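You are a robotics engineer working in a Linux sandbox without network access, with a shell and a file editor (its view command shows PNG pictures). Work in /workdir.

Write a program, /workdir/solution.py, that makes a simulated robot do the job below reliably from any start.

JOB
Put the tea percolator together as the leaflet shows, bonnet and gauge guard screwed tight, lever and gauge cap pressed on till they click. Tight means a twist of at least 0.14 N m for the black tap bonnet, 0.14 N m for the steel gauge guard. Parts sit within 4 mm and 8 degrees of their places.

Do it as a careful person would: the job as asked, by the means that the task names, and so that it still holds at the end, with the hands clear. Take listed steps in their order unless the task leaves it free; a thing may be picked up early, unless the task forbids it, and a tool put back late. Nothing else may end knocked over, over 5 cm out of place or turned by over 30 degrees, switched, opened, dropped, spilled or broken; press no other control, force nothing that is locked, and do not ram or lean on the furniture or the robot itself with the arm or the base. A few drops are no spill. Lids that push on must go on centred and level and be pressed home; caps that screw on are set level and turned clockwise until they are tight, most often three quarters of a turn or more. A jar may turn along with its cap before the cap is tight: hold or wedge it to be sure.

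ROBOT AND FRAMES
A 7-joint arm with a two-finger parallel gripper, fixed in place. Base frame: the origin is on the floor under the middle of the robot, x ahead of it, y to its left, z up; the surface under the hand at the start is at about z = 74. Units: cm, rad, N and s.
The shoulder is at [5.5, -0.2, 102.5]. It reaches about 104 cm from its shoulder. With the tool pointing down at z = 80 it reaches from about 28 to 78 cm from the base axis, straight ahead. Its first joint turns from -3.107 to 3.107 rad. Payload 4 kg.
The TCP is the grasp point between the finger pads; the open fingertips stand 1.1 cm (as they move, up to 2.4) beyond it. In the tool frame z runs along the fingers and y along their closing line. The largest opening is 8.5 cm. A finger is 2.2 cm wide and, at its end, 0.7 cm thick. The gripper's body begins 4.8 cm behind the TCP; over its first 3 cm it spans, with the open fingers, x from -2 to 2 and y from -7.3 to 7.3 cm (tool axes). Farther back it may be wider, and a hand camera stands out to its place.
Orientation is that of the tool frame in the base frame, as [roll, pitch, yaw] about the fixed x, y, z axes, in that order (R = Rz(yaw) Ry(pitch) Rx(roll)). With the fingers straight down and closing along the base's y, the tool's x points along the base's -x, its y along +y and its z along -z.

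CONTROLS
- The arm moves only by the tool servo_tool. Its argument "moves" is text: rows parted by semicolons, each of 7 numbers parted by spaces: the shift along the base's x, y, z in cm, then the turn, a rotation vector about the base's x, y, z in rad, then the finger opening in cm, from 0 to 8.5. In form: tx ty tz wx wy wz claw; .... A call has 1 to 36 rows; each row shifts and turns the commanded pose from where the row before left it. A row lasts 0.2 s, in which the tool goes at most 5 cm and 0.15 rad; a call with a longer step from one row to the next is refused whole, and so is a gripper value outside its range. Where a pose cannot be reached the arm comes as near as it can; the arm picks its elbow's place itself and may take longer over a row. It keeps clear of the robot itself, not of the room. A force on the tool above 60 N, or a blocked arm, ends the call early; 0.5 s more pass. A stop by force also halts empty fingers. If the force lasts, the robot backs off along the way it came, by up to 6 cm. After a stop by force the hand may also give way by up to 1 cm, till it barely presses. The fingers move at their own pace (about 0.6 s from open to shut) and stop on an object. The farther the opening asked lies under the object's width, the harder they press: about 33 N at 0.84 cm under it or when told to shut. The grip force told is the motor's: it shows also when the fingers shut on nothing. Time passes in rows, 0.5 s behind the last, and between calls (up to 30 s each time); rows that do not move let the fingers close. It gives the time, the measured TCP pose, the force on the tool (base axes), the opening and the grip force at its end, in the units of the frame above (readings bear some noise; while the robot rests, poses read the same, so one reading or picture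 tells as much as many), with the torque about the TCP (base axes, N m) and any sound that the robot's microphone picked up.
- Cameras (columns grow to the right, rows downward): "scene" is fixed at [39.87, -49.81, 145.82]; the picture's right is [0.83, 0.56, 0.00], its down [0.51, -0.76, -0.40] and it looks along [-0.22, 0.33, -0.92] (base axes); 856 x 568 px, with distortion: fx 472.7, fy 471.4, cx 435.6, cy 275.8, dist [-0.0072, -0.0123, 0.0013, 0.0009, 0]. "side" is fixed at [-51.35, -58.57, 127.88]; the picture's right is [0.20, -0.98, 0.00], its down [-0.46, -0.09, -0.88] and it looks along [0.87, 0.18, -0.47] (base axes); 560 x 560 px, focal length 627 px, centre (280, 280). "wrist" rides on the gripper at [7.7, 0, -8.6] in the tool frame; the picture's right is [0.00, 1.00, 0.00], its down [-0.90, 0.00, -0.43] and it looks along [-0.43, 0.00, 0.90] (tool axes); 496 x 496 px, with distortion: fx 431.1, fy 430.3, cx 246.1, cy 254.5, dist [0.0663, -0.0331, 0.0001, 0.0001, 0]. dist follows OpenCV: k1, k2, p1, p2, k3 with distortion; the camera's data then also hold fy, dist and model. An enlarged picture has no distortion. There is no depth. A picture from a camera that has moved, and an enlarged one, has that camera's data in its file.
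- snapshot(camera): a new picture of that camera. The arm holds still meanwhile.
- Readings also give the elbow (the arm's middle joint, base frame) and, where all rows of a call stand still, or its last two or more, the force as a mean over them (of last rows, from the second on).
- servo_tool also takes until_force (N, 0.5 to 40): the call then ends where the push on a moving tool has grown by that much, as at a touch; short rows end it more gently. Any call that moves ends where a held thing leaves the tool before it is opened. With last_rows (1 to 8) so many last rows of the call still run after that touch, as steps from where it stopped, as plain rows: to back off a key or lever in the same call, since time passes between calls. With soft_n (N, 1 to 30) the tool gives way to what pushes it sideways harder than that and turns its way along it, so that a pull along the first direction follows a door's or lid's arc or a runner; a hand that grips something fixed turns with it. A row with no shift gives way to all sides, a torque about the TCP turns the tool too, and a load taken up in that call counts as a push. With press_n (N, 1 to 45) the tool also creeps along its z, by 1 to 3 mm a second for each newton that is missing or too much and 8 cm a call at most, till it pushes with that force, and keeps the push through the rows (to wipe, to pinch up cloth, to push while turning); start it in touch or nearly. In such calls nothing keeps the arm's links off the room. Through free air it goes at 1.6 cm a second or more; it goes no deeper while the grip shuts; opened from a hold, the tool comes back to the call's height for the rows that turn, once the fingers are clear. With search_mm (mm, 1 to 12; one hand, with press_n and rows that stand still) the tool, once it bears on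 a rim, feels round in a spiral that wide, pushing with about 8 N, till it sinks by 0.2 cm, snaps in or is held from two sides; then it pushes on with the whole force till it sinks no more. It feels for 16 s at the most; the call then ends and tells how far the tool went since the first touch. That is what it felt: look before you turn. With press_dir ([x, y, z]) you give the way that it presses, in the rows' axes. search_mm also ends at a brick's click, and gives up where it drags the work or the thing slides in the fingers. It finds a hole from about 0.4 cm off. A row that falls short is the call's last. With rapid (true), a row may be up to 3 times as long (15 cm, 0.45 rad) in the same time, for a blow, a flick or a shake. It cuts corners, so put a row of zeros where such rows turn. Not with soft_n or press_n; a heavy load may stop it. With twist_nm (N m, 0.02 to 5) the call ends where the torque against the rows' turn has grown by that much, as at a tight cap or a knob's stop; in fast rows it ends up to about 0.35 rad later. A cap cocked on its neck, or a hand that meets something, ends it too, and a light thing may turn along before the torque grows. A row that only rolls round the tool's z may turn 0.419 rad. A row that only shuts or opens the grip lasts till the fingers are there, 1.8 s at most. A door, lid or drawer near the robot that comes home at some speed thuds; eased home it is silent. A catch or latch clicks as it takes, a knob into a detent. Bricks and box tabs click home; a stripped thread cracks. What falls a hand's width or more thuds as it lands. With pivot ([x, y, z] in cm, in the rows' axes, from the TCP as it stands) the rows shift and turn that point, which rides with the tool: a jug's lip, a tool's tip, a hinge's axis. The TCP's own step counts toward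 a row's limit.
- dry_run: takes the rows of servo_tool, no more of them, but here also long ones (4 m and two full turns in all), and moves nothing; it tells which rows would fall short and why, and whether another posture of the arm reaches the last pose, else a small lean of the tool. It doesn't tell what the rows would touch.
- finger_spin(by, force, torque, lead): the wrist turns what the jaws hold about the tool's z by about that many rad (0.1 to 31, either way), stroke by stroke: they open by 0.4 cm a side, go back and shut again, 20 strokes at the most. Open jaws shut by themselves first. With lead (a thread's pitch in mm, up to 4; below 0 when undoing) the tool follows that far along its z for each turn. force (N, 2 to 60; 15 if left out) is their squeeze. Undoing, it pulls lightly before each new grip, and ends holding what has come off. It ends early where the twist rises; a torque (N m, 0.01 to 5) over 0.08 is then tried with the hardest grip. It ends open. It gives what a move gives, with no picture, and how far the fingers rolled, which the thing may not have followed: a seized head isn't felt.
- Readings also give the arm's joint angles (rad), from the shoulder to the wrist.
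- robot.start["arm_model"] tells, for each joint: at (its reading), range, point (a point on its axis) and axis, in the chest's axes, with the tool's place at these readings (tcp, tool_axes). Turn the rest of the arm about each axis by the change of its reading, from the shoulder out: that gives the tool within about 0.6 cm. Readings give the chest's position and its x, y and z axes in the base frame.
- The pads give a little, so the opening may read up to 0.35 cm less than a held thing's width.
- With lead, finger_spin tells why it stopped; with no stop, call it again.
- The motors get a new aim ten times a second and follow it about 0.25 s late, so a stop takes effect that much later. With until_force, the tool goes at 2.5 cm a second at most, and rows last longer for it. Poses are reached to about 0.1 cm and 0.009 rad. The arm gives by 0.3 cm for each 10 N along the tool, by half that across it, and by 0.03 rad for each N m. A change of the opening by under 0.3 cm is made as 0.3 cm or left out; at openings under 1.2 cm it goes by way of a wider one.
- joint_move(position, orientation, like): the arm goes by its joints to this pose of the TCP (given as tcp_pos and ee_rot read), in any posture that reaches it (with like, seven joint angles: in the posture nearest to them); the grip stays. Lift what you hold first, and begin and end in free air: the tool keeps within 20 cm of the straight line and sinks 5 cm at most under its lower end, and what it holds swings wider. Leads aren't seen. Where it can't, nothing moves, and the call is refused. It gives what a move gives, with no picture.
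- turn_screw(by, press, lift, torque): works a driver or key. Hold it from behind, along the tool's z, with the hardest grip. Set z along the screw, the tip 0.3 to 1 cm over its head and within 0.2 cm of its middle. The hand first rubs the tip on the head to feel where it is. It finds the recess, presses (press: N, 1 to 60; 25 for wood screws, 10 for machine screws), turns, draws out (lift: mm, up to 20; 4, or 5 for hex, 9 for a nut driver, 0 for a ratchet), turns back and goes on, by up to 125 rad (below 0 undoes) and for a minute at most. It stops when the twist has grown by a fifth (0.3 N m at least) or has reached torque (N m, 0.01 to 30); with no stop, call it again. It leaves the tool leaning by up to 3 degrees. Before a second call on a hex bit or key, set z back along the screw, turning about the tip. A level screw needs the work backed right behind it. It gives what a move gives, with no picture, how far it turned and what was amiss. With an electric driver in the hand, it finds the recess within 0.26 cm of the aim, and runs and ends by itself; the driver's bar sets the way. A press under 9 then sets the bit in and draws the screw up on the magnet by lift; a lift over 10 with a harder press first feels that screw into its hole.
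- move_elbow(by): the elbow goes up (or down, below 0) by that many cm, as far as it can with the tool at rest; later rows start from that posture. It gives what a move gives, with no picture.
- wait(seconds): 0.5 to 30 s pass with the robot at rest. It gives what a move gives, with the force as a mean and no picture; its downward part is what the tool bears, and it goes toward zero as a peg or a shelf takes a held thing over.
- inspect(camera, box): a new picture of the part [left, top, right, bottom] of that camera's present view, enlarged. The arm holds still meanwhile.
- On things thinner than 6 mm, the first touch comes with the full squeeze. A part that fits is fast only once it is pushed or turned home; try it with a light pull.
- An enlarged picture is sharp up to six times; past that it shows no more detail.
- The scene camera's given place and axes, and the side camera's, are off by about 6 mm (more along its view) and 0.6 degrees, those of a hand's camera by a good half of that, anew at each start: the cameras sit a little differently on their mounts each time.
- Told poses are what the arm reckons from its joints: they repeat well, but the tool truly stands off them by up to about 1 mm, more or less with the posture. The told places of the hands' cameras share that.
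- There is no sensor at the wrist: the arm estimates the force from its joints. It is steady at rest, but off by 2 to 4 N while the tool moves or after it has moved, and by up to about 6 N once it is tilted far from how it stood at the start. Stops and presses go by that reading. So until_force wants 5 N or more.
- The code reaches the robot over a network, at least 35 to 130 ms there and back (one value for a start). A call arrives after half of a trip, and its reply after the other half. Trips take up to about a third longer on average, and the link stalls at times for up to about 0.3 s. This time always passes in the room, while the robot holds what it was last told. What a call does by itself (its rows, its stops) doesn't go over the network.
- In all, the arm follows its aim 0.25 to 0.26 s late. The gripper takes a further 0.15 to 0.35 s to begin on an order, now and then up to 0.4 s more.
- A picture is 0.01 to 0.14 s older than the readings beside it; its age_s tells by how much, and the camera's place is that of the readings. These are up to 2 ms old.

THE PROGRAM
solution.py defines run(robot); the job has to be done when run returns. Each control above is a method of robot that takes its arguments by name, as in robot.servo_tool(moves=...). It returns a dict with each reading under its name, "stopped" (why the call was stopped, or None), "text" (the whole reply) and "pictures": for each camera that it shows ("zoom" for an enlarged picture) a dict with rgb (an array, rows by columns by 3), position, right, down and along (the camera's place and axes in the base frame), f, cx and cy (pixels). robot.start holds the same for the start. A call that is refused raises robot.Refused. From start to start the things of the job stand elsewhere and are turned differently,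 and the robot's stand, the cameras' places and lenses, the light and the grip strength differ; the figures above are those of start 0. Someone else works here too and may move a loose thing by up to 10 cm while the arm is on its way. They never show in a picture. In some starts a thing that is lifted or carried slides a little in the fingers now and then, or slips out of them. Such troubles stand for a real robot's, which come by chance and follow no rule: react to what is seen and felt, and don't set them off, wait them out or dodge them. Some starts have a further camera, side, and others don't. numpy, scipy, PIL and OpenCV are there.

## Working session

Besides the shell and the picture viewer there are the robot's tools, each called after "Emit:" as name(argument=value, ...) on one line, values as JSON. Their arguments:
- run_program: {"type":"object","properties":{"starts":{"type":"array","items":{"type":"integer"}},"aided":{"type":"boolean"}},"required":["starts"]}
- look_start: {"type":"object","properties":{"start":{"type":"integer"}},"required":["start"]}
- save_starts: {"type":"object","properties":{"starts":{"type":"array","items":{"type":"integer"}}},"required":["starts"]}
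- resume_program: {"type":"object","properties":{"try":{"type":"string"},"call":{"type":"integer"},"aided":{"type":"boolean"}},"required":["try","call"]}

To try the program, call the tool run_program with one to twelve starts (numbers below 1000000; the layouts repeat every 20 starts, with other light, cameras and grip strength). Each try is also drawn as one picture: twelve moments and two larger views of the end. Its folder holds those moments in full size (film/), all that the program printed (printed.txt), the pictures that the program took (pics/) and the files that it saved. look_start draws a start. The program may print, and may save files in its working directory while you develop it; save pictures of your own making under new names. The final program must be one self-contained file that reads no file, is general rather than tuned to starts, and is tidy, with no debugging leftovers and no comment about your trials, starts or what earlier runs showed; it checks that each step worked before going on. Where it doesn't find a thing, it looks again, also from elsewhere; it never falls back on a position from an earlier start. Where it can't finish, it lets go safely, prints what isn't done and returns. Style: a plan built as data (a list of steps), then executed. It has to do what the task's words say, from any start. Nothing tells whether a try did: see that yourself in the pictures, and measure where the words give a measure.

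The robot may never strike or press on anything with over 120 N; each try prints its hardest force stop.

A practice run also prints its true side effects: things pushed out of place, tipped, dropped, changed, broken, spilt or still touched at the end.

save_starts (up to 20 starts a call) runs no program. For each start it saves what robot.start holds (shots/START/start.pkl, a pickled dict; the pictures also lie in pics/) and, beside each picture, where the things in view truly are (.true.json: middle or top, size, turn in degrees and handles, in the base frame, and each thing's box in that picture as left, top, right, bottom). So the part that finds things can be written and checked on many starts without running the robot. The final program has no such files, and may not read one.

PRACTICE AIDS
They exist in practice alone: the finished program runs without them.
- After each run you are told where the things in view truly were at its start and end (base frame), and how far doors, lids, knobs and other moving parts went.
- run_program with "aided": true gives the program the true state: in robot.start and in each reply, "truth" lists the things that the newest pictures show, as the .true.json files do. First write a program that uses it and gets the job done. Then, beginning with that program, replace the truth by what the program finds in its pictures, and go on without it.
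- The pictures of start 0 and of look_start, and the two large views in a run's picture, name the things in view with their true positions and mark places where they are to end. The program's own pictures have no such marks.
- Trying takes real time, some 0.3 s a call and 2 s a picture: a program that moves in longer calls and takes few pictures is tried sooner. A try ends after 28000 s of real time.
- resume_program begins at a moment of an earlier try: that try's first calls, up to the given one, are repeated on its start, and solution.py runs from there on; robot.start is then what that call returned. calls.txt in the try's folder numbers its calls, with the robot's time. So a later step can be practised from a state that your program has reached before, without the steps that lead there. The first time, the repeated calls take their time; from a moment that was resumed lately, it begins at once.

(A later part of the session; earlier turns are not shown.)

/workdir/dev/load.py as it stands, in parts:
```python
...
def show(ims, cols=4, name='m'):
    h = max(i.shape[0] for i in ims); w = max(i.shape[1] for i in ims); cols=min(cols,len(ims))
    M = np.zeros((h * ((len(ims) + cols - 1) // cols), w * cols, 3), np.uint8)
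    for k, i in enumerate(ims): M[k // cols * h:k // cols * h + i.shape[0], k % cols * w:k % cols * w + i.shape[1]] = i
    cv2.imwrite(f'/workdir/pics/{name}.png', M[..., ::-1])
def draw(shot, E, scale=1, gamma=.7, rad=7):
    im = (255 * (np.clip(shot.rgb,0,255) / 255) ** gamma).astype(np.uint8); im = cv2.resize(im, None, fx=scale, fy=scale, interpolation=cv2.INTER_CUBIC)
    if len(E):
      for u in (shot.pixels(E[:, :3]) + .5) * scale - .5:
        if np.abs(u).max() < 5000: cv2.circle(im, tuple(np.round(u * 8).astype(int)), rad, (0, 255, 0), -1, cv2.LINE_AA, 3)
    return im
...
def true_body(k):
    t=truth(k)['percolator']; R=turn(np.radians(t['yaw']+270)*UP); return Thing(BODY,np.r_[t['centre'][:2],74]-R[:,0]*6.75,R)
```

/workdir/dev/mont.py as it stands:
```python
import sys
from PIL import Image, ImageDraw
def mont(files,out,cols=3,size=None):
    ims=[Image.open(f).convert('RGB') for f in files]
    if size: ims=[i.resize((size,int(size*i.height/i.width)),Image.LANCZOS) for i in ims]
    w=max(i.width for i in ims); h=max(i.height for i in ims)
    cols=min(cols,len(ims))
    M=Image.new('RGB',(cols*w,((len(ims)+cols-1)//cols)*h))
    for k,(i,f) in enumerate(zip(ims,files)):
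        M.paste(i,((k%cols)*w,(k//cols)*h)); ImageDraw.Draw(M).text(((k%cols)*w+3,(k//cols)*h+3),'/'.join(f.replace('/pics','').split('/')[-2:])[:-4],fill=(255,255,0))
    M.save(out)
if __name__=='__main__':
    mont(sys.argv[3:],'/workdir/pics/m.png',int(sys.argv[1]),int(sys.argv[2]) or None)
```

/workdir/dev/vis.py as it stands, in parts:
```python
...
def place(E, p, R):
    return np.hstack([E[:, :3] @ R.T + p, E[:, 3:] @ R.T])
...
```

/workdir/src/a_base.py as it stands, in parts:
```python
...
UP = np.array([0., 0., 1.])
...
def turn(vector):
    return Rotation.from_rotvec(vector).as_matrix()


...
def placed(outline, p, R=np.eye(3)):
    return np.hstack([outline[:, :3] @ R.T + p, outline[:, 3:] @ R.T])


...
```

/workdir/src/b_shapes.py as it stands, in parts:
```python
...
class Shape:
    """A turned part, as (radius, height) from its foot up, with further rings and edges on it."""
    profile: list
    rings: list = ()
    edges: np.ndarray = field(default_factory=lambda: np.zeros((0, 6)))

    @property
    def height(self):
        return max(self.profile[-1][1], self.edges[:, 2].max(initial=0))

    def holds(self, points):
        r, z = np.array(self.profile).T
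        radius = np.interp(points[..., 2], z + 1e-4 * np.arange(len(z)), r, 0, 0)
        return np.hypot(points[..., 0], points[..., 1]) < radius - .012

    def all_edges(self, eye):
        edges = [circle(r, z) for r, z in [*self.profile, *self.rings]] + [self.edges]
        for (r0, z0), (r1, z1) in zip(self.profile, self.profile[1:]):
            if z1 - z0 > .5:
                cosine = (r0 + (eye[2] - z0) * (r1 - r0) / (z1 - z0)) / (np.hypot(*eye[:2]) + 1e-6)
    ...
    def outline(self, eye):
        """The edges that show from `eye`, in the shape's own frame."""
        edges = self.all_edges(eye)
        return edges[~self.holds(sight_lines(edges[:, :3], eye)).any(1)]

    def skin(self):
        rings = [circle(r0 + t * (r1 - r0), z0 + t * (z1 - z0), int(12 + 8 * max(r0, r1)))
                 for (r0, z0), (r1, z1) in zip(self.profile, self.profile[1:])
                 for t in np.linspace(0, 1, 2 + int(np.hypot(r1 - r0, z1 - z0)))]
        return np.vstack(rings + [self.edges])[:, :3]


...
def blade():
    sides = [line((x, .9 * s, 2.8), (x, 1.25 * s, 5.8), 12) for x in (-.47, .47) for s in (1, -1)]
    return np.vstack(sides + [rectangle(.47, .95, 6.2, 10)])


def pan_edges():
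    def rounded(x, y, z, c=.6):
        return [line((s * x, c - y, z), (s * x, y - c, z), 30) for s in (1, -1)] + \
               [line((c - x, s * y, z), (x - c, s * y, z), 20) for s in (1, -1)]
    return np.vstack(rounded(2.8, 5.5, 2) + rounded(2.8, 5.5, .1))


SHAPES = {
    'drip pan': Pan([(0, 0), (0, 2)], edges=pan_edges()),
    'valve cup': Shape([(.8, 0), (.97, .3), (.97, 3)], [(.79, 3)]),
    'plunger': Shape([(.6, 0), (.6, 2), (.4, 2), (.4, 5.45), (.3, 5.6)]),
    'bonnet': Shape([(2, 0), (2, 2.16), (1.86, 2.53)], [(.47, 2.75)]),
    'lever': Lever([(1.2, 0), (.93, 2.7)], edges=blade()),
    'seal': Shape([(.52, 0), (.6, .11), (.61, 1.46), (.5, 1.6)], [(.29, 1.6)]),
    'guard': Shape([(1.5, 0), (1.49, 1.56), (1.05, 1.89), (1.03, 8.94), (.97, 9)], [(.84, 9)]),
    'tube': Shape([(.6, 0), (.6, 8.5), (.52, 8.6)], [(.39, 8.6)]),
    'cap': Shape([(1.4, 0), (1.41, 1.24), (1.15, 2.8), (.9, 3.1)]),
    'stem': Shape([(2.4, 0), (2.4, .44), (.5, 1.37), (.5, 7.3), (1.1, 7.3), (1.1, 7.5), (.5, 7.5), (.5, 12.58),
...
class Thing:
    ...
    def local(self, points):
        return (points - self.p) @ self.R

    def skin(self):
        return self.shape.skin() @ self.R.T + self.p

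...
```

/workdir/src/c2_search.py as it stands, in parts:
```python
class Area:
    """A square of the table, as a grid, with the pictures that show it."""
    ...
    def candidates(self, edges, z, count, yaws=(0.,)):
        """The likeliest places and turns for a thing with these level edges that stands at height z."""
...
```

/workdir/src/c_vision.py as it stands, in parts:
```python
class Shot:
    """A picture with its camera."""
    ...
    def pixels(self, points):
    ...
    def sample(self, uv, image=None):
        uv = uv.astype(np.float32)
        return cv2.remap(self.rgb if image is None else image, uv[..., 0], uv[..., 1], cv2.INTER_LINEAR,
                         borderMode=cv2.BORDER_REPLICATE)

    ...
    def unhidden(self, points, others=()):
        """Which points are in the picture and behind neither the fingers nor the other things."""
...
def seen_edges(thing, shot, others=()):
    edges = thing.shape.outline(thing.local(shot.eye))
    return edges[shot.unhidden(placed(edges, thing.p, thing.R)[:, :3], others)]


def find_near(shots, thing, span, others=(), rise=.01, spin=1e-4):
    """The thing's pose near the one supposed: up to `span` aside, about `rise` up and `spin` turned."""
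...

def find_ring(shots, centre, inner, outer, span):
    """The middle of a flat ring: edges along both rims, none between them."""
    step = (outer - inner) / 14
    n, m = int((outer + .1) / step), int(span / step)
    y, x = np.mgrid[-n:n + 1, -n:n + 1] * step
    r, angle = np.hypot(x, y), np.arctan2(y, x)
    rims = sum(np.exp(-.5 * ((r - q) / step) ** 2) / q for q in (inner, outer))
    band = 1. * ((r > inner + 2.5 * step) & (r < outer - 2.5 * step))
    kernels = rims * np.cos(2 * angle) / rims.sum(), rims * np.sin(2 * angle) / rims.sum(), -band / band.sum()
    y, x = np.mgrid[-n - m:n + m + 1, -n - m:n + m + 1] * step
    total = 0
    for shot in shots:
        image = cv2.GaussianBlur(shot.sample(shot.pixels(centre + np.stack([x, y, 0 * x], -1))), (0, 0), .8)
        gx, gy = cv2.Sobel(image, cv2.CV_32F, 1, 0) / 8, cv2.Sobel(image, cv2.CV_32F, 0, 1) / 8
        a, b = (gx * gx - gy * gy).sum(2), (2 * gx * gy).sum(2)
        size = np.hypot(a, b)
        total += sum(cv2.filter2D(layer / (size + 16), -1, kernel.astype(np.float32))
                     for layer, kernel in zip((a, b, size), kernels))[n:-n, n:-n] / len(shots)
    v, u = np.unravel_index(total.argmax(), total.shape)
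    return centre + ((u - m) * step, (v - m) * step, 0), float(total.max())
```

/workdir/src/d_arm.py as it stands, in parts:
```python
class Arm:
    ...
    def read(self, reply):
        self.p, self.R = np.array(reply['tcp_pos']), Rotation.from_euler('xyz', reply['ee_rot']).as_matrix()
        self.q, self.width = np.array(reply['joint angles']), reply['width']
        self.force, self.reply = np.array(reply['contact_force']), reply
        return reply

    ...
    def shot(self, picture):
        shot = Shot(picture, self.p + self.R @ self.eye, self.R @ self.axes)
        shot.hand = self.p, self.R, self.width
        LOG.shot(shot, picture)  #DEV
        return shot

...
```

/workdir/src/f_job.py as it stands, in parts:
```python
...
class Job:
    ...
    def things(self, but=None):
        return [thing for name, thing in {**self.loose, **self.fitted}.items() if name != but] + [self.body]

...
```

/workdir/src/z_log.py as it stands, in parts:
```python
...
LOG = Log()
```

View /workdir/pics/m.png

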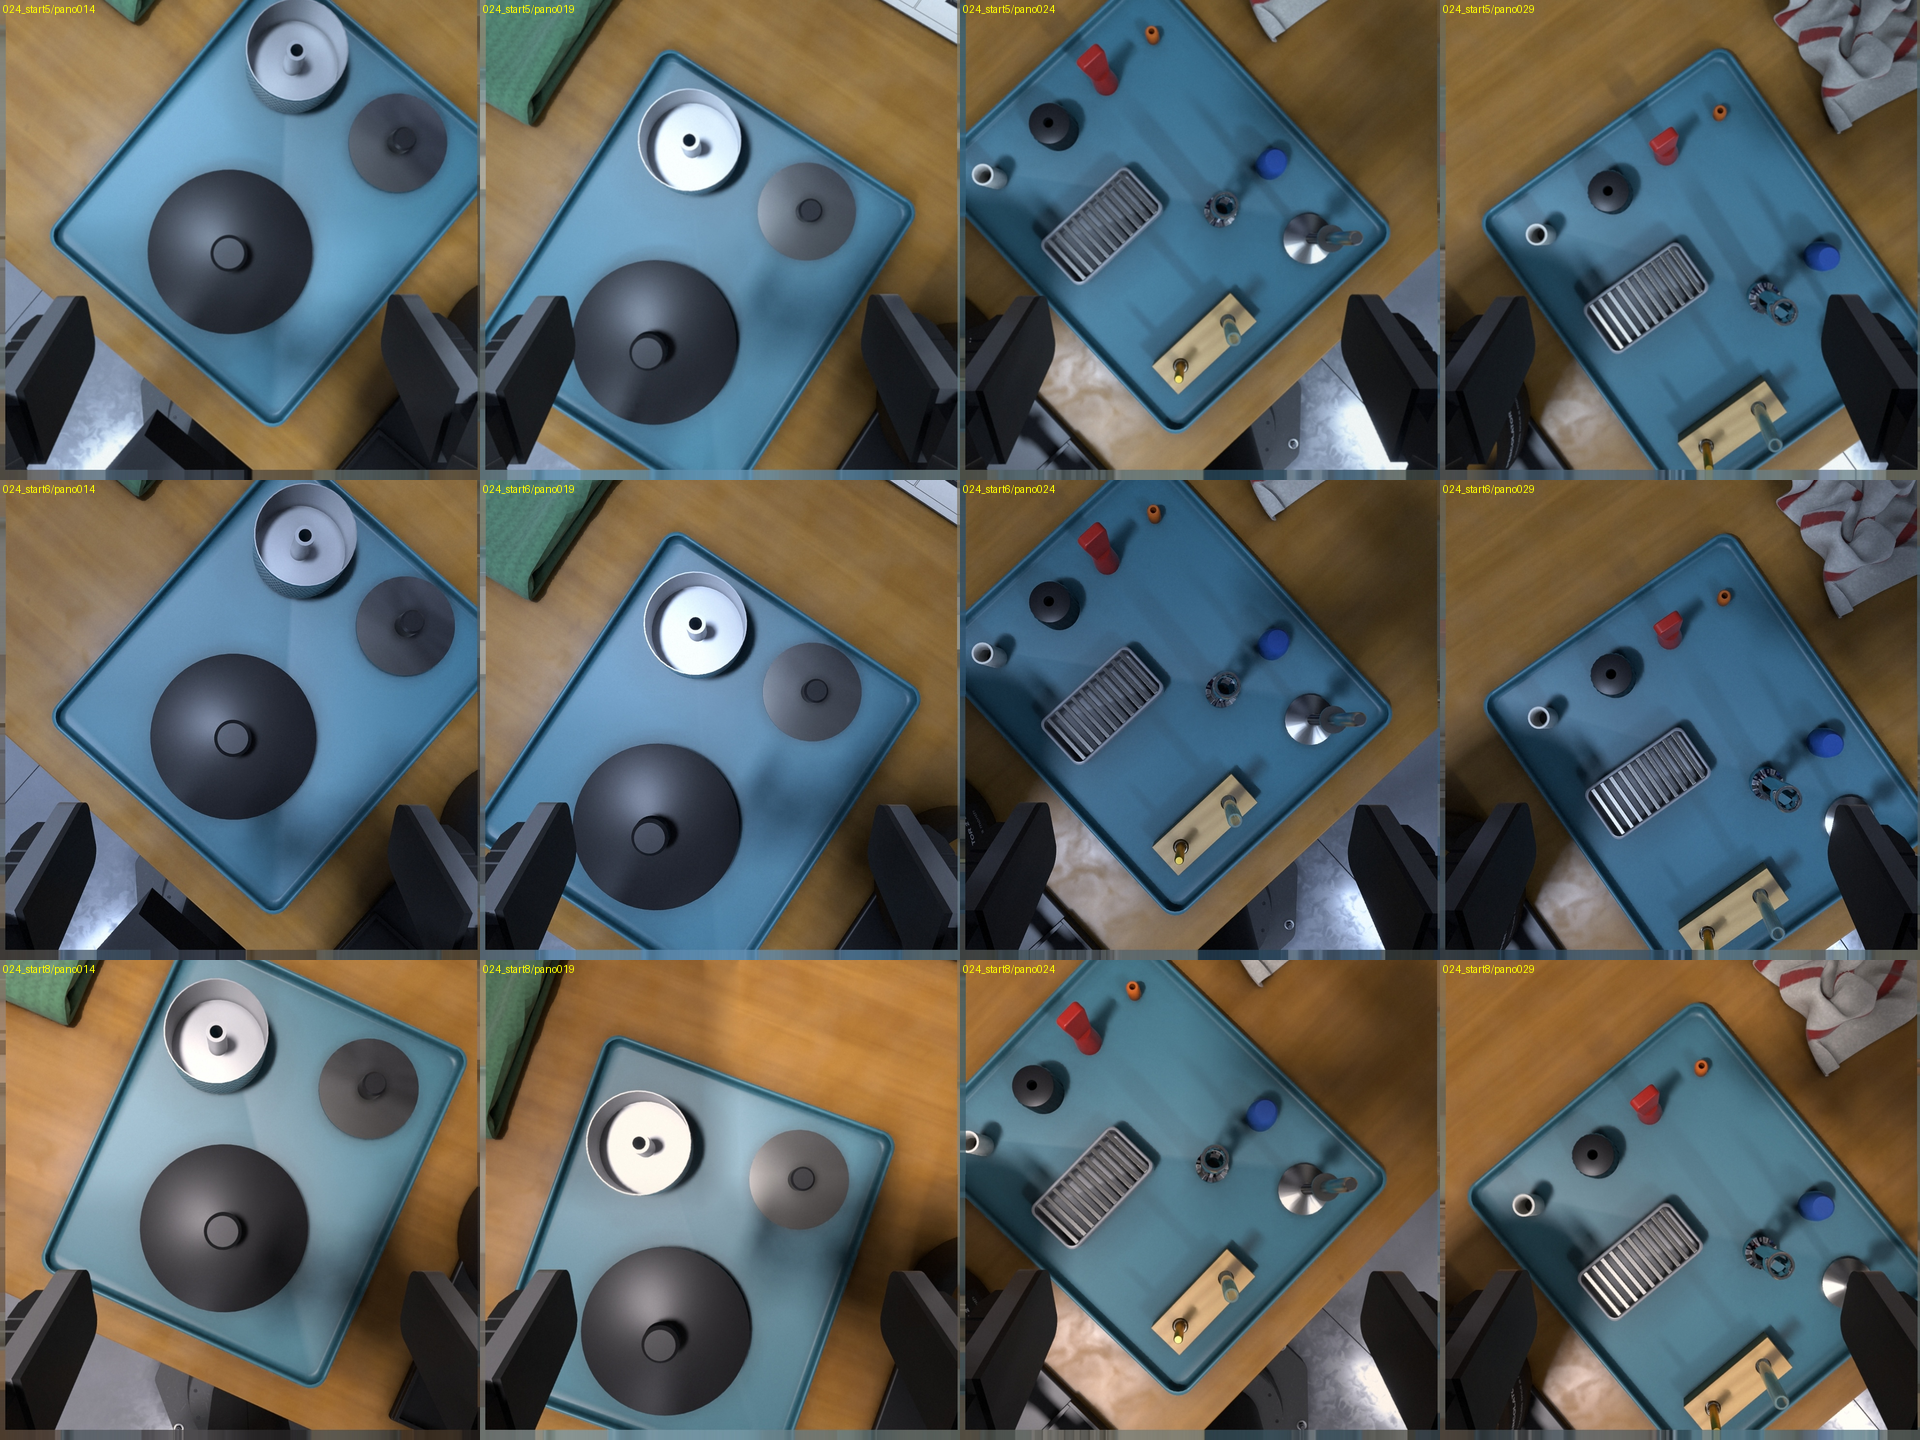

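```bash
cd /workdir; for k in 5 7; do echo == $k; awk '/^STEP lever/,/^STEP seal/' runs/024_start$k/log.txt | grep -v "^arrived" | cut -c1-330 | grep -E "examine|in hand|guide|touch|SEARCH|search_mm|pressed" ; done; for k in 4 5 6 7 8 9; do grep "^in hand" runs/024_start$k/log.txt | python3 -c "
import sys,re,numpy as np
L=[l for l in sys.stdin]
out=[]
for a,b in zip(L[::2],L[1::2]):
    n=a.split('[')[0][8:].strip()
    f=lambda l: np.array(re.findall(r'\[(.*?)\]',l)[0].split(),float)
    s=lambda l: float(l.split(']')[1].split()[0])
    d=f(b)-f(a); out.append('%s %.2f %.2f %.3f (%.2f %.2f)'%(n[-5:],d[0],d[2],d[3],s(a),s(b)))
print(' | '.join(out))
"; done
```

```text
== 5
examine lever [ 54.55  -32.807  74.404] [-0.05   0.093  0.004] -1.329 0.574 true [[54.6, -32.9, 77.5], -90.0, 0]
examine lever [ 54.581 -32.897  74.513] [ 0.031 -0.09   0.109] -0.831 0.455 true [[54.6, -32.9, 77.5], -90.0, 0]
in hand lever [ 0.083  0.016 -0.029  0.011] 0.641 true offset [ 0.092 -0.002  0.004] 0 w 1.01
guide [-0.047 -0.132  0.   ]
in hand lever [ 0.121  0.021 -0.161 -0.011] 0.699 true offset [ 0.04   0.055 -0.036] 0 w 1.01
touch lever [-0.026 -0.131 16.501] 14.0
   #164 servo 21 {'press_n': 10, 'search_mm': 4, 'press_dir': [0, 0, -1]} [28.52 -0.7  93.53] err [ 0.09  0.43 -2.57] [0.007 0.031 0.   ] F [-3.5, 1.5, -0.1] M [-0.19, -0.18, -0.02] w 1.01 44.3 q7 -1.49 t 262.1 | stopped in row 21: it sank and bears again, or is held from two sides ['mean force: [-0.81, 0.54, 6.79]', 'the tool w
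SEARCHED lever [-0.11   0.338 13.933] 14.0
touch lever [-0.119  0.338 13.933] 14.0
pressed lever [-0.11   0.327 13.933] ['heard: snap']
examine lever [28.387 -0.674 88.011] [-0.106  0.304 -0.002] -1.405 0.528 true [[28.4, -0.8, 91.1], -90.0, 0]
== 7
examine lever [ 15.036 -68.65   74.402] [0.036 0.05  0.002] -45.046 0.592 true [[15.0, -68.7, 77.5], -135.0, 0]
examine lever [ 14.996 -68.726  74.441] [-0.039 -0.076  0.039] -44.791 0.484 true [[15.0, -68.7, 77.5], -135.0, 0]
in hand lever [0.03  0.012 0.103 0.017] 0.612 true offset [0.061 0.026 0.003] 0 w 1.01
guide [-0.021 -0.048  0.   ]
in hand lever [ 0.088  0.004 -0.061 -0.012] 0.638 true offset [ 0.073 -0.007  0.023] 0 w 1.01
touch lever [-0.009 -0.005 16.518] 14.0
   #172 servo 21 {'press_n': 10, 'search_mm': 4, 'press_dir': [0, 0, -1]} [ 22.11 -29.14  93.69] err [ 0.51  0.47 -2.42] [ 0.001  0.02  -0.   ] F [-2.3, 1.6, 2.0] M [-0.18, -0.05, 0.09] w 1.01 34.5 q7 -1.59 t 266.3 | stopped in row 21: it sank and bears again, or is held from two sides ['mean force: [-1.22, -0.05, 7.89]', 'the t
SEARCHED lever [ 0.408  0.467 14.098] 14.0
touch lever [ 0.408  0.457 14.098] 14.0
pressed lever [ 0.404  0.415 13.978] ['heard: snap']
examine lever [ 22.008 -29.178  88.005] [0.305 0.328 0.001] -48.265 0.459 true [[22.0, -29.1, 91.1], -137.0, 0]
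p pan -0.04 0.02 0.009 (0.79 0.87) | e cup 0.01 0.00 0.003 (0.42 0.41) | unger 0.01 0.00 0.005 (0.44 0.47) | onnet -0.02 0.03 0.003 (0.69 0.70) | lever 0.10 -0.11 0.007 (0.45 0.42) | seal -0.01 0.01 -0.004 (0.59 0.72) | guard 0.11 -0.12 0.000 (0.35 0.36) | tube 0.45 -0.85 -0.037 (0.44 0.47) | cap -0.06 0.03 -0.013 (0.42 0.39) | stem 0.04 0.01 0.004 (0.56 0.56) | asket 0.01 -0.01 0.001 (0.75 0.80) | cover 0.01 -0.02 0.001 (0.60 0.65) | lid -0.00 -0.00 0.000 (0.68 0.70)
p pan 0.01 -0.02 -0.005 (0.95 0.97) | e cup -0.02 0.01 -0.003 (0.34 0.39) | unger -0.09 -0.17 -0.039 (0.51 0.64) | onnet -0.00 -0.02 -0.008 (0.73 0.67) | lever 0.04 -0.13 -0.022 (0.64 0.70) | seal 0.24 -0.32 -0.041 (0.76 0.16) | guard 0.02 -0.10 -0.008 (0.52 0.59) | tube 0.17 -0.07 0.014 (0.65 0.82) | cap -0.01 -0.01 -0.004 (0.62 0.66) | stem -0.00 -0.03 -0.001 (0.72 0.82) | asket -0.02 -0.00 -0.006 (0.78 0.82) | cover -0.06 -0.08 -0.037 (0.64 0.53) | lid -0.00 0.00 0.000 (0.74 0.72)
p pan 0.01 -0.02 0.006 (0.91 0.98) | e cup 0.18 0.04 0.065 (0.43 0.46) | unger 0.10 -0.34 -0.043 (0.49 0.72) | onnet -0.01 0.01 0.004 (0.74 0.73) | lever -0.00 0.01 -0.002 (0.65 0.66) | seal -0.06 0.22 0.025 (0.64 0.16) | guard -0.07 0.26 0.016 (0.50 0.48) | tube -0.12 0.06 -0.009 (0.69 0.83) | cap -0.00 -0.00 -0.000 (0.72 0.74) | stem 0.00 -0.02 -0.002 (0.74 0.80) | asket -0.01 -0.01 -0.004 (0.83 0.81) | cover -0.07 0.18 -0.029 (0.67 0.60) | lid 0.00 0.00 -0.001 (0.78 0.75)
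p pan -0.03 -0.01 0.016 (0.95 0.98) | e cup 0.03 -0.04 0.000 (0.40 0.43) | unger -0.19 0.21 -0.019 (0.54 0.61) | onnet -0.00 0.00 0.001 (0.76 0.81) | lever 0.06 -0.16 -0.029 (0.61 0.64) | seal 0.03 -0.05 -0.003 (0.77 0.66) | guard 0.01 -0.04 -0.002 (0.61 0.65) | tube -0.18 0.07 -0.014 (0.65 0.79) | cap -0.01 -0.00 -0.002 (0.73 0.75) | stem -0.01 0.02 0.001 (0.75 0.85) | asket 0.00 -0.01 -0.001 (0.79 0.85) | cover 0.02 -0.00 0.008 (0.69 0.67) | lid -0.00 -0.00 0.000 (0.79 0.79)
p pan 0.01 -0.03 0.012 (0.84 0.83) | e cup 0.02 -0.04 0.000 (0.46 0.41) | unger -0.07 0.11 -0.001 (0.32 0.43) | onnet 0.17 -0.26 0.040 (0.35 0.37) | lever -0.14 0.32 0.033 (0.47 0.51) | seal 0.20 -0.20 0.026 (0.34 0.32) | guard 0.06 -0.21 -0.016 (0.52 0.56) | tube 0.02 0.10 0.013 (0.41 0.48) | cap -0.27 0.51 0.031 (0.29 0.33) | stem 0.10 -0.19 -0.001 (0.53 0.62) | asket 0.10 -0.04 0.020 (0.68 0.75) | cover 0.02 0.00 0.011 (0.70 0.66) | lid -0.22 0.08 -0.030 (0.67 0.60)
p pan -0.02 0.01 -0.005 (0.90 0.88) | e cup 0.01 -0.02 0.001 (0.36 0.41) | unger -0.17 -0.03 -0.035 (0.41 0.63) | onnet -0.01 -0.02 -0.009 (0.79 0.71) | lever 0.04 -0.13 -0.019 (0.62 0.61) | seal 0.26 -0.34 0.000 (0.75 0.37) | guard -0.01 0.02 0.000 (0.72 0.69) | tube 0.02 -0.02 0.001 (0.67 0.83) | cap 0.00 -0.01 -0.002 (0.71 0.74) | stem -0.01 -0.03 -0.002 (0.74 0.83) | asket -0.01 -0.00 -0.002 (0.83 0.80) | cover -0.03 -0.06 -0.021 (0.66 0.59) | lid -0.01 -0.01 -0.002 (0.82 0.83)
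```

```bash
cd /workdir; python3 dev/mont.py 7 280 runs/024_start6/o*held.jpg
```

```text
(no output)
```

View /workdir/pics/m.png

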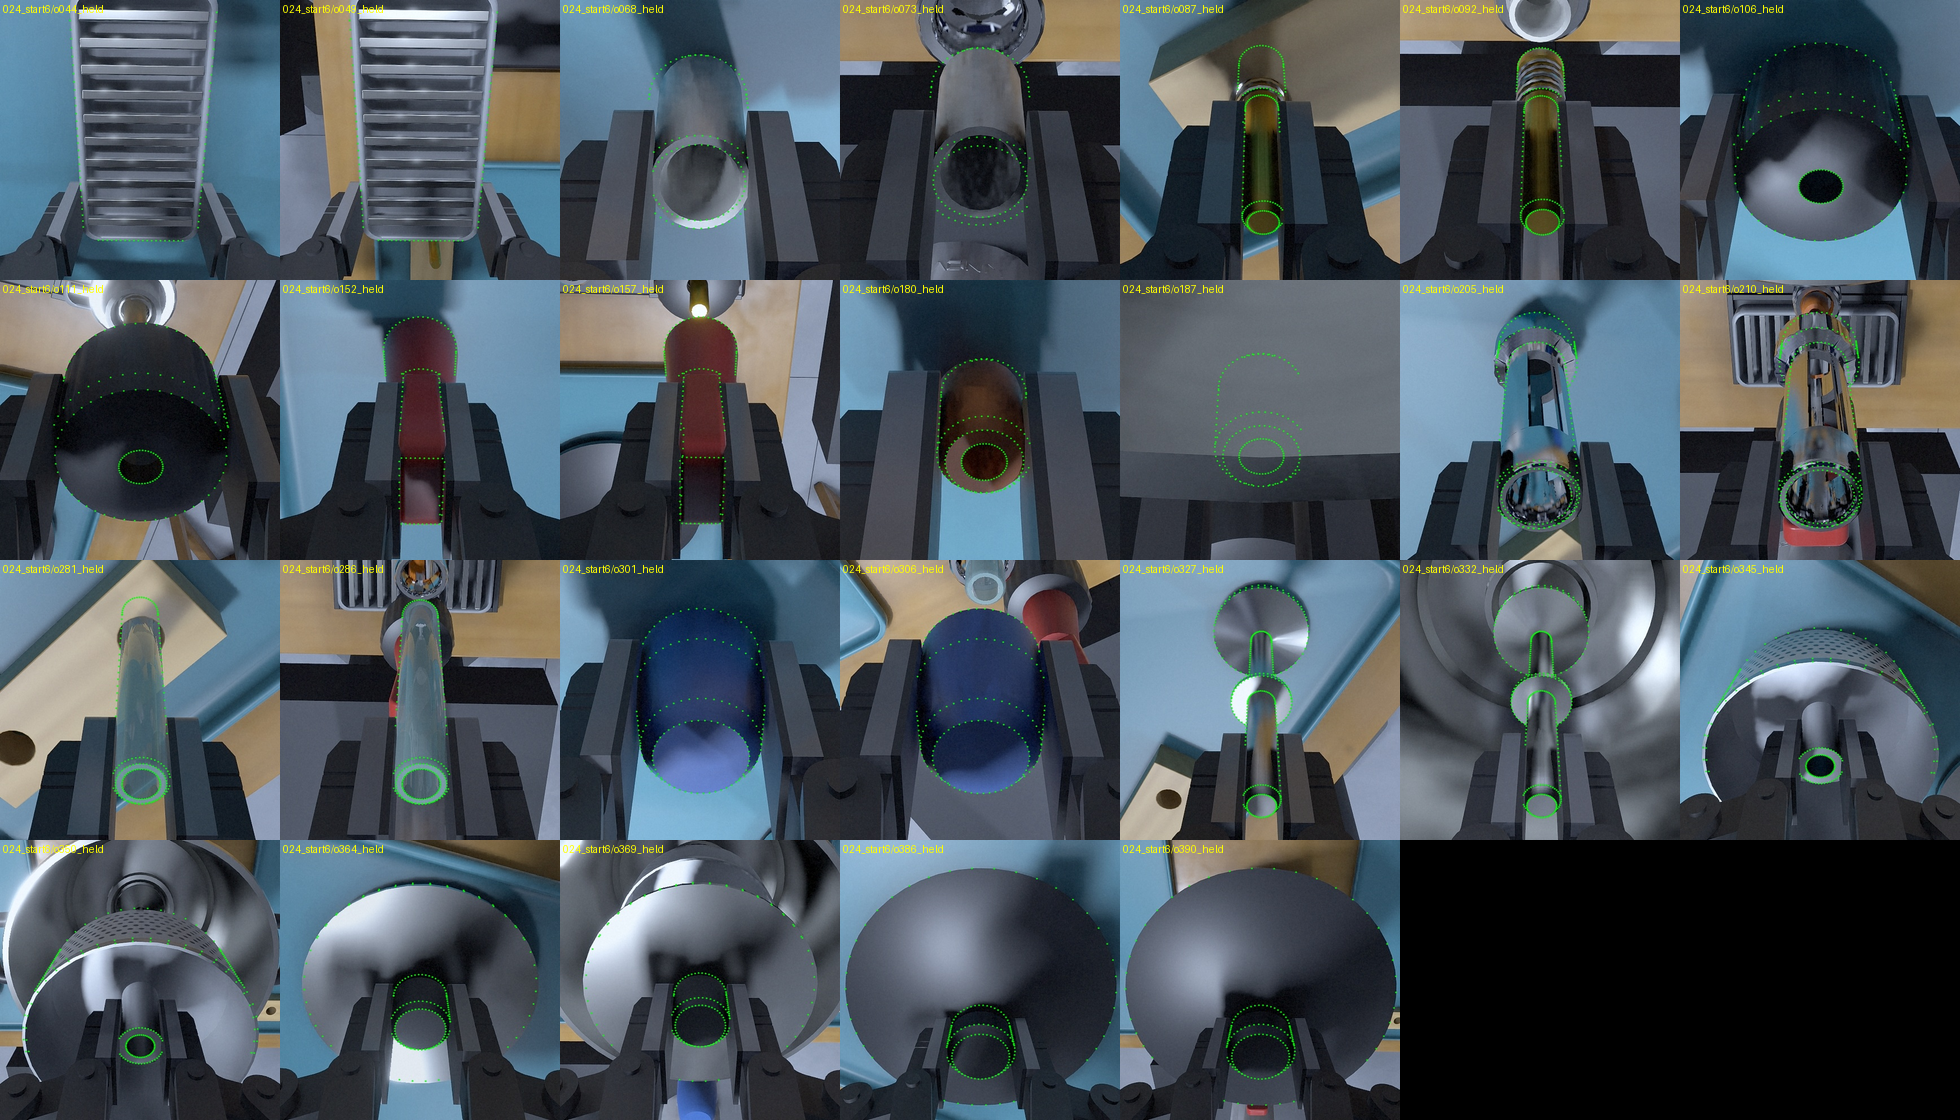

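```bash
cd /workdir; cat >> dev/load.py <<'E'
def panos(run):
    S=pickle.load(open(f'/workdir/runs/{run}/shots.pkl','rb')); out=[]
    for s in S:
        if 'position' in s: continue
        sh=Shot(dict(s,rgb=cv2.imread(f"/workdir/runs/{run}/pano{s['n']:03d}.jpg")[...,::-1]),s['eye'],s['axes']); sh.hand=s['hand']; sh.truth={k.split()[-1]:v for k,v in s['truth'].items()}; sh.n=s['n']; out.append(sh)
    return out
E
cat > dev/v2.py <<'E'
exec(open('/workdir/dev/load.py').read())
runs=sys.argv[1:]
for run in runs:
    P=panos(run)
    for shots in (P[:2],P[2:4]):
        t0=time.time()
        centre=np.mean([s.eye for s in shots],0)
        area=Area(shots,centre,25,.08); T=shots[1].truth
        for name,shape in sorted(SHAPES.items(),key=lambda kv:-np.abs(kv[1].skin()[:,:2]).max()):
            e=shape.outline(np.array([0,0,40.])); e=e[e[:,5]==0]
            yaws=np.radians(np.arange(0,180,4 if name=='drip pan' else 20)) if name in('drip pan','lever') else (0.,)
            t=T.get(name.split()[-1]); here=t and np.linalg.norm(t[0][:2]-centre[:2])<25
            out=[]
            for p,yaw,sc in area.candidates(e,74.4,4,yaws):
                th,share=find_near(shots,Thing(shape,p,turn(yaw*UP)),.15,spin=.1 if len(yaws)>1 else 1e-4)
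                ok=t and np.linalg.norm(th.p[:2]-t[0][:2])<.5
                out.append(f"{'*' if ok else ' '}{sc:.2f}/{share:.2f}")
            print(run,name.ljust(10),'HERE' if here else '    ',' '.join(out))
        print(time.time()-t0)
E
python3 dev/v2.py 024_start8 024_start6
```

```text
024_start8 lid        HERE *0.89/0.51  0.46/0.22  0.33/0.16  0.29/0.13
024_start8 drip pan         0.70/0.44  0.67/0.41  0.67/0.49  0.62/0.46
024_start8 cover      HERE *0.81/0.49  0.69/0.16  0.49/0.34  0.37/0.33
024_start8 basket     HERE *0.92/0.52  0.62/0.26  0.58/0.27  0.31/0.17
024_start8 stem             0.38/0.13  0.31/0.10  0.28/0.15  0.26/0.19
024_start8 bonnet           0.49/0.23  0.34/0.11  0.33/0.16  0.30/0.12
024_start8 guard            0.40/0.29  0.36/0.23  0.34/0.20  0.32/0.21
024_start8 cap              0.80/0.47  0.50/0.23  0.40/0.11  0.37/0.22
024_start8 lever            0.47/0.32  0.40/0.21  0.35/0.20  0.33/0.16
024_start8 valve cup        0.78/0.48  0.65/0.21  0.59/0.38  0.45/0.00
024_start8 seal             0.52/0.27  0.49/0.28  0.46/0.20  0.36/0.27
024_start8 plunger          0.48/0.23  0.35/0.20  0.30/0.15  0.29/0.28
024_start8 tube             0.64/0.21  0.61/0.00  0.52/0.27  0.49/0.19
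10.95453143119812
024_start8 lid              0.41/0.31  0.36/0.24  0.36/0.28  0.32/0.31
024_start8 drip pan   HERE *1.14/0.74  1.13/0.86  0.97/0.71  0.85/0.53
024_start8 cover            0.68/0.32  0.67/0.22  0.59/0.36  0.53/0.19
024_start8 basket           0.54/0.24  0.53/0.24  0.43/0.19  0.34/0.21
024_start8 stem       HERE *0.45/0.55  0.40/0.17  0.36/0.31  0.32/0.24
024_start8 bonnet     HERE *0.99/0.67  0.53/0.33  0.48/0.30  0.44/0.25
024_start8 guard      HERE *0.75/0.54  0.46/0.24  0.43/0.20  0.43/0.19
024_start8 cap        HERE *0.83/0.52  0.68/0.36  0.65/0.48  0.56/0.20
024_start8 lever      HERE *0.54/0.51  0.49/0.40  0.49/0.34  0.49/0.42
024_start8 valve cup  HERE *0.94/0.60  0.91/0.25  0.70/0.18  0.69/0.35
024_start8 seal       HERE *0.93/0.53  0.62/0.33  0.56/0.30  0.56/0.43
024_start8 plunger    HERE  0.47/0.41  0.46/0.37  0.44/0.37  0.43/0.26
024_start8 tube       HERE  0.75/0.25 *0.71/0.52  0.59/0.31  0.59/0.41
11.248225450515747
024_start6 lid        HERE *1.17/0.94  0.39/0.28  0.33/0.16  0.30/0.22
024_start6 drip pan         0.60/0.42  0.59/0.24  0.59/0.38  0.58/0.44
024_start6 cover      HERE *0.98/0.80  0.54/0.18  0.48/0.33  0.36/0.30
024_start6 basket     HERE *1.04/0.82  0.55/0.38  0.50/0.23  0.37/0.24
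024_start6 stem             0.33/0.22  0.27/0.14  0.25/0.13  0.24/0.25
024_start6 bonnet           0.53/0.25  0.45/0.20  0.36/0.27  0.31/0.17
024_start6 guard            0.33/0.31  0.32/0.22  0.31/0.20  0.29/0.14
024_start6 cap              0.79/0.52  0.50/0.36  0.36/0.20  0.33/0.34
024_start6 lever            0.45/0.44  0.36/0.25  0.35/0.28  0.33/0.19
024_start6 valve cup        0.72/0.58  0.67/0.40  0.49/0.19  0.46/0.30
024_start6 seal             0.65/0.30  0.50/0.32  0.37/0.00  0.33/0.19
024_start6 plunger          0.45/0.29  0.36/0.31  0.36/0.25  0.34/0.00
024_start6 tube             0.69/0.21  0.58/0.23  0.50/0.23  0.49/0.19
10.324287176132202
024_start6 lid              0.37/0.33  0.32/0.35  0.31/0.23  0.31/0.35
024_start6 drip pan   HERE *1.21/0.81  1.01/0.59  0.97/0.64  0.85/0.53
024_start6 cover            0.79/0.37  0.65/0.39  0.60/0.23  0.48/0.19
024_start6 basket           0.56/0.29  0.45/0.20  0.35/0.22  0.32/0.23
024_start6 stem       HERE *0.62/0.75  0.36/0.37  0.36/0.24  0.33/0.20
024_start6 bonnet     HERE *1.03/0.77  0.47/0.31  0.46/0.31  0.46/0.30
024_start6 guard      HERE *0.87/0.75  0.39/0.23  0.38/0.17  0.38/0.27
024_start6 cap        HERE *0.89/0.73  0.78/0.43  0.59/0.47  0.49/0.23
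024_start6 lever      HERE *0.62/0.66  0.57/0.40  0.52/0.33  0.51/0.41
024_start6 valve cup  HERE *1.18/0.78  0.75/0.29  0.74/0.42  0.65/0.31
024_start6 seal       HERE *1.09/0.57  0.74/0.35  0.72/0.38  0.63/0.32
024_start6 plunger    HERE *0.53/0.65  0.49/0.00  0.46/0.48  0.45/0.51
024_start6 tube       HERE *0.86/0.62  0.69/0.29  0.63/0.41  0.62/0.00
10.561193227767944
```

```bash
cd /workdir; cat > dev/v3.py <<'E'
exec(open('/workdir/dev/load.py').read())
from collections import defaultdict
D=defaultdict(list)
for run in ['014_start0','015_start2','015_start3']+['024_start%d'%k for k in range(4,10)]:
    P=panos(run)
    for shots in (P[:2],P[2:4]):
        centre=np.mean([s.eye for s in shots],0); T=shots[1].truth
        for name,shape in SHAPES.items():
            t=T.get(name.split()[-1])
            if not(t and np.linalg.norm(t[0][:2]-centre[:2])<25): continue
            th,share=find_near(shots,Thing(shape,np.r_[t[0][:2],74.4],turn(np.radians(t[1]+90)*UP)),.15,spin=.05 if name in('lever','drip pan') else 1e-4)
            C=[]
            for s in shots:
                pts=shape.skin(); pts=pts[pts[:,2]>.45*shape.height]*(.75,.75,1); pts=pts@th.R.T+th.p
                pts=pts[s.unhidden(pts)]
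                if len(pts): C.append(s.sample(s.pixels(pts)[None])[0])
            C=np.vstack(C); m=C.mean(0); ch=np.median((C+4)/(C+4).sum(1,keepdims=True),0)
            D[name].append(np.r_[ch,m.mean(),share])
    s=P[2]; C=s.rgb[400:600:5,400:600:5].reshape(-1,3); D['tray'].append(np.r_[np.median(C/C.sum(1,keepdims=True),0),C.mean(),0])
for n,v in D.items():
    v=np.array(v); print(n.ljust(10),'mean',v.mean(0).round(2),'min',v.min(0).round(2),'max',v.max(0).round(2))
E
python3 dev/v3.py
```

```text
basket     mean [  0.31   0.33   0.37 172.1    0.7 ] min [  0.29   0.33   0.33 123.95   0.51] max [  0.34   0.33   0.38 196.99   0.83]
cover      mean [ 0.3   0.32  0.38 48.07  0.71] min [ 0.29  0.32  0.34 30.38  0.45] max [ 0.33  0.33  0.39 58.75  0.83]
lid        mean [ 0.3   0.32  0.37 81.35  0.85] min [ 0.29  0.32  0.34 57.7   0.5 ] max [  0.33   0.33   0.39 111.12   0.94]
drip pan   mean [ 0.3   0.33  0.37 82.36  0.85] min [ 0.29  0.32  0.34 56.26  0.7 ] max [  0.33   0.33   0.39 102.21   0.96]
valve cup  mean [  0.32   0.33   0.35 122.43   0.8 ] min [ 0.3   0.33  0.32 83.21  0.47] max [  0.34   0.34   0.37 165.24   0.92]
plunger    mean [ 0.44  0.37  0.18 95.4   0.6 ] min [ 0.41  0.37  0.16 67.38  0.55] max [  0.47   0.38   0.2  117.09   0.65]
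bonnet     mean [ 0.3   0.32  0.38 50.02  0.79] min [ 0.28  0.32  0.34 27.97  0.63] max [ 0.33  0.32  0.4  62.92  0.88]
lever      mean [ 0.6   0.2   0.21 75.72  0.65] min [ 0.58  0.18  0.18 49.81  0.53] max [ 0.64  0.2   0.22 98.86  0.7 ]
seal       mean [ 0.54  0.3   0.16 91.22  0.7 ] min [ 0.52  0.29  0.14 56.51  0.45] max [  0.57   0.31   0.17 121.89   0.8 ]
guard      mean [ 0.24  0.34  0.42 65.92  0.68] min [ 0.23  0.34  0.39 46.97  0.55] max [ 0.26  0.35  0.43 93.11  0.76]
tube       mean [ 0.28  0.35  0.37 99.29  0.63] min [ 0.26  0.35  0.33 69.62  0.53] max [  0.31   0.36   0.38 129.5    0.68]
cap        mean [ 0.16  0.27  0.57 84.19  0.69] min [ 0.14  0.27  0.54 56.95  0.52] max [  0.18   0.28   0.59 114.14   0.8 ]
stem       mean [ 0.3   0.34  0.37 67.86  0.73] min [ 0.27  0.33  0.33 46.68  0.55] max [ 0.33  0.34  0.39 92.63  0.78]
tray       mean [ 0.21  0.35  0.44 96.63  0.  ] min [ 0.2   0.35  0.41 64.78  0.  ] max [  0.24   0.36   0.46 123.09   0.  ]
```

```bash
cd /workdir; python3 - <<'E'
import re
s=open('src/b_shapes.py').read()
s=s.replace('''    """A turned part, as (radius, height) from its foot up, with further rings and edges on it."""
    profile: list
    rings: list = ()
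    edges: np.ndarray = field(default_factory=lambda: np.zeros((0, 6)))
''','''    """A turned part, as (radius, height) from its foot up, with further rings and edges on it."""
    profile: list
    rings: list = ()
    edges: np.ndarray = field(default_factory=lambda: np.zeros((0, 6)))
    tint: tuple = (.31, .36)        # the shares of red and of blue in its colour
    round: bool = True
''')
s=s.replace("edges=pan_edges()),","edges=pan_edges(), round=False),")
s=s.replace("(.4, 5.45), (.3, 5.6)]),","(.4, 5.45), (.3, 5.6)], tint=(.44, .19)),")
s=s.replace("edges=blade()),","edges=blade(), tint=(.6, .2), round=False),")
s=s.replace("[(.29, 1.6)]),","[(.29, 1.6)], tint=(.54, .16)),")
s=s.replace("[(.84, 9)]),","[(.84, 9)], tint=(.27, .4)),")
s=s.replace("[(.39, 8.6)]),","[(.39, 8.6)], tint=(.28, .37)),")
s=s.replace("(1.15, 2.8), (.9, 3.1)]),","(1.15, 2.8), (.9, 3.1)], tint=(.16, .57)),")
s=s.replace('''    def holds(self, points):
        r, z = np.array(self.profile).T''','''    @property
    def radius(self):
        return max(max(r for r, _ in self.profile), np.hypot(*self.edges[:, :2].T).max(initial=0))

    def holds(self, points):
        r, z = np.array(self.profile).T''')
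open('src/b_shapes.py','w').write(s)
s=open('src/c2_search.py').read()
s+='''
    def find(self, shape, z, others):
        """The likeliest pose of an upright shape that stands at height z clear of the other things."""
        edges = shape.outline(40 * UP)
        yaws = (0.,) if shape.round else np.arange(0, np.pi, .35 / shape.radius)
        guesses = []
        for p, yaw, score in self.candidates(edges[edges[:, 5] == 0], z, 40, yaws):
            thing = Thing(shape, p, turn(yaw * UP))
            if not any(other.shape.holds(other.local(p + np.outer((.5, 1, 2, 4), UP))).any() for other in others):
                guesses.append((score * colour_match(thing, self.shots, others), thing))
        found = [(0., None)]
        for _, guess in sorted(guesses, key=lambda guess: -guess[0])[:4]:
            thing, share = find_near(self.shots, guess, .15, others, spin=1e-4 if shape.round else .1)
            found.append((share * colour_match(thing, self.shots, others), thing))
        LOG.found = found  #DEV
        return max(found, key=lambda one: one[0])
'''
open('src/c2_search.py','w').write(s)
s=open('src/c_vision.py').read()
s=s.replace('''def find_ring(''','''def colour_match(thing, shots, others=()):
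    """From 0 to 1: how well the pictures show the thing's colour at its place."""
    points = thing.shape.skin()
    points = points[points[:, 2] > .45 * thing.shape.height] * (.75, .75, 1) @ thing.R.T + thing.p
    points = points[::len(points) // 80 + 1]
    colours = np.vstack([shot.sample(shot.pixels(points)[None])[0][shot.unhidden(points, others)] for shot in shots]) + 4
    if len(colours) < 8:
        return 0.
    tint = np.median(colours / colours.sum(1, keepdims=True), 0)[::2]
    return float(np.exp(-.5 * max(np.linalg.norm(tint - thing.shape.tint) - .04, 0) ** 2 / .05 ** 2))


def find_ring(''')
open('src/c_vision.py','w').write(s)
E
cat > dev/v2.py <<'E'
exec(open('/workdir/dev/load.py').read())
runs=sys.argv[1:]
for run in runs:
    P=panos(run); t0=time.time(); T=P[3].truth
    areas=[Area(shots,np.mean([s.eye for s in shots],0),25,.08) for shots in (P[:2],P[2:4])]
    others=[true_body(int(run.split('start')[1]))]; out=run+' '
    for name,shape in sorted(SHAPES.items(),key=lambda kv:-kv[1].radius):
        F=[]
        for a in areas: a.find(shape,74.4,others); F+=LOG.found[1:]
        t=T[name.split()[-1]]
        good=[s for s,th in F if np.linalg.norm(th.p[:2]-t[0][:2])<.5]; bad=[s for s,th in F if np.linalg.norm(th.p[:2]-t[0][:2])>=.5]
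        s,th=max(F,key=lambda f:f[0]); others.append(th)
        out+=f"{name[-4:]} {max(good,default=0):.2f}/{max(bad,default=0):.2f}{'' if np.linalg.norm(th.p[:2]-t[0][:2])<.25 else '!!'} "
    print(out,round(time.time()-t0))
E
(python3 dev/v2.py 014_start0 015_start2 015_start3 024_start4 024_start5 &  python3 dev/v2.py 024_start6 024_start7 024_start8 024_start9; wait)
```

```text
024_start6 lid 0.94/0.35  pan 0.81/0.64 over 0.79/0.37 sket 0.82/0.32 stem 0.75/0.27 nnet 0.76/0.28 uard 0.74/0.33 cap 0.73/0.09 ever 0.66/0.02  cup 0.78/0.38 seal 0.57/0.08 nger 0.65/0.26 tube 0.62/0.29  24
024_start7 lid 0.89/0.36  pan 0.77/0.62 over 0.82/0.40 sket 0.81/0.28 stem 0.78/0.31 nnet 0.83/0.35 uard 0.71/0.27 cap 0.73/0.03 ever 0.70/0.04  cup 0.91/0.29 seal 0.79/0.31 nger 0.66/0.34 tube 0.64/0.30  24
024_start8 lid 0.51/0.31  pan 0.73/0.86!! over 0.49/0.34!! sket 0.52/0.26!! stem 0.55/0.27!! nnet 0.67/0.35!! uard 0.54/0.23 cap 0.52/0.03!! ever 0.52/0.06!!  cup 0.59/0.45!! seal 0.53/0.21!! nger 0.57/0.25!! tube 0.52/0.32  25
024_start9 lid 0.88/0.33  pan 0.92/0.69 over 0.58/0.43 sket 0.69/0.29 stem 0.74/0.27 nnet 0.86/0.34 uard 0.70/0.27 cap 0.70/0.06!! ever 0.68/0.03  cup 0.90/0.34 seal 0.80/0.07 nger 0.61/0.28 tube 0.65/0.47  23
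014_start0 lid 0.93/0.33  pan 0.87/0.73 over 0.79/0.40 sket 0.73/0.27!! stem 0.76/0.27 nnet 0.87/0.33 uard 0.73/0.27 cap 0.72/0.32 ever 0.69/0.17  cup 0.84/0.36 seal 0.79/0.08 nger 0.57/0.30 tube 0.69/0.46  24
015_start2 lid 0.88/0.33  pan 0.95/0.73 over 0.61/0.39 sket 0.79/0.30 stem 0.77/0.29 nnet 0.82/0.37 uard 0.74/0.33 cap 0.80/0.06 ever 0.67/0.01  cup 0.82/0.32 seal 0.73/0.18 nger 0.58/0.33 tube 0.68/0.44  23
015_start3 lid 0.92/0.33  pan 0.93/0.75 over 0.72/0.41 sket 0.56/0.32 stem 0.73/0.30 nnet 0.82/0.34 uard 0.66/0.29 cap 0.70/0.07 ever 0.70/0.04  cup 0.92/0.37 seal 0.78/0.13 nger 0.62/0.35 tube 0.64/0.38  23
024_start4 lid 0.79/0.40  pan 0.83/0.71 over 0.59/0.40 sket 0.75/0.32 stem 0.67/0.30 nnet 0.63/0.46!! uard 0.61/0.32 cap 0.62/0.23 ever 0.56/0.06  cup 0.62/0.41!! seal 0.60/0.29!! nger 0.57/0.28 tube 0.58/0.44  23
024_start5 lid 0.89/0.31  pan 0.91/0.73 over 0.76/0.38 sket 0.67/0.26 stem 0.74/0.25 nnet 0.84/0.32 uard 0.68/0.30 cap 0.70/0.08 ever 0.63/0.01  cup 0.88/0.31 seal 0.78/0.14 nger 0.64/0.26 tube 0.64/0.44  24
```

```bash
cd /workdir; cat > dev/v4.py <<'E'
exec(open('/workdir/dev/load.py').read())
ims=[]
for run in ['024_start8','024_start6']:
    P=panos(run); T=P[3].truth; shots=P[2:4]
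    a=Area(shots,np.mean([s.eye for s in shots],0),25,.08); a.find(SHAPES['drip pan'],74.4,[])
    for s,th in LOG.found[1:4]:
        print(run,round(s,2),(th.p-T['pan'][0])@th.R)
        sh=shots[0]; im=draw(sh,placed(seen_edges(th,sh),th.p,th.R),2); u,v=(sh.pixels(th.p)*2).astype(int); ims.append(im[v-300:v+300,u-300:u+300])
show(ims,3)
E
python3 dev/v4.py
```

```text
024_start8 0.73 [-0.113 -0.204 -0.997]
024_start8 0.86 [-0.11   1.139 -0.993]
024_start8 0.7 [-0.11  -2.147 -0.995]
024_start6 0.81 [-0.097  0.088 -1.006]
024_start6 0.59 [-0.094  2.499 -0.999]
024_start6 0.64 [-0.096 -0.936 -0.997]
```

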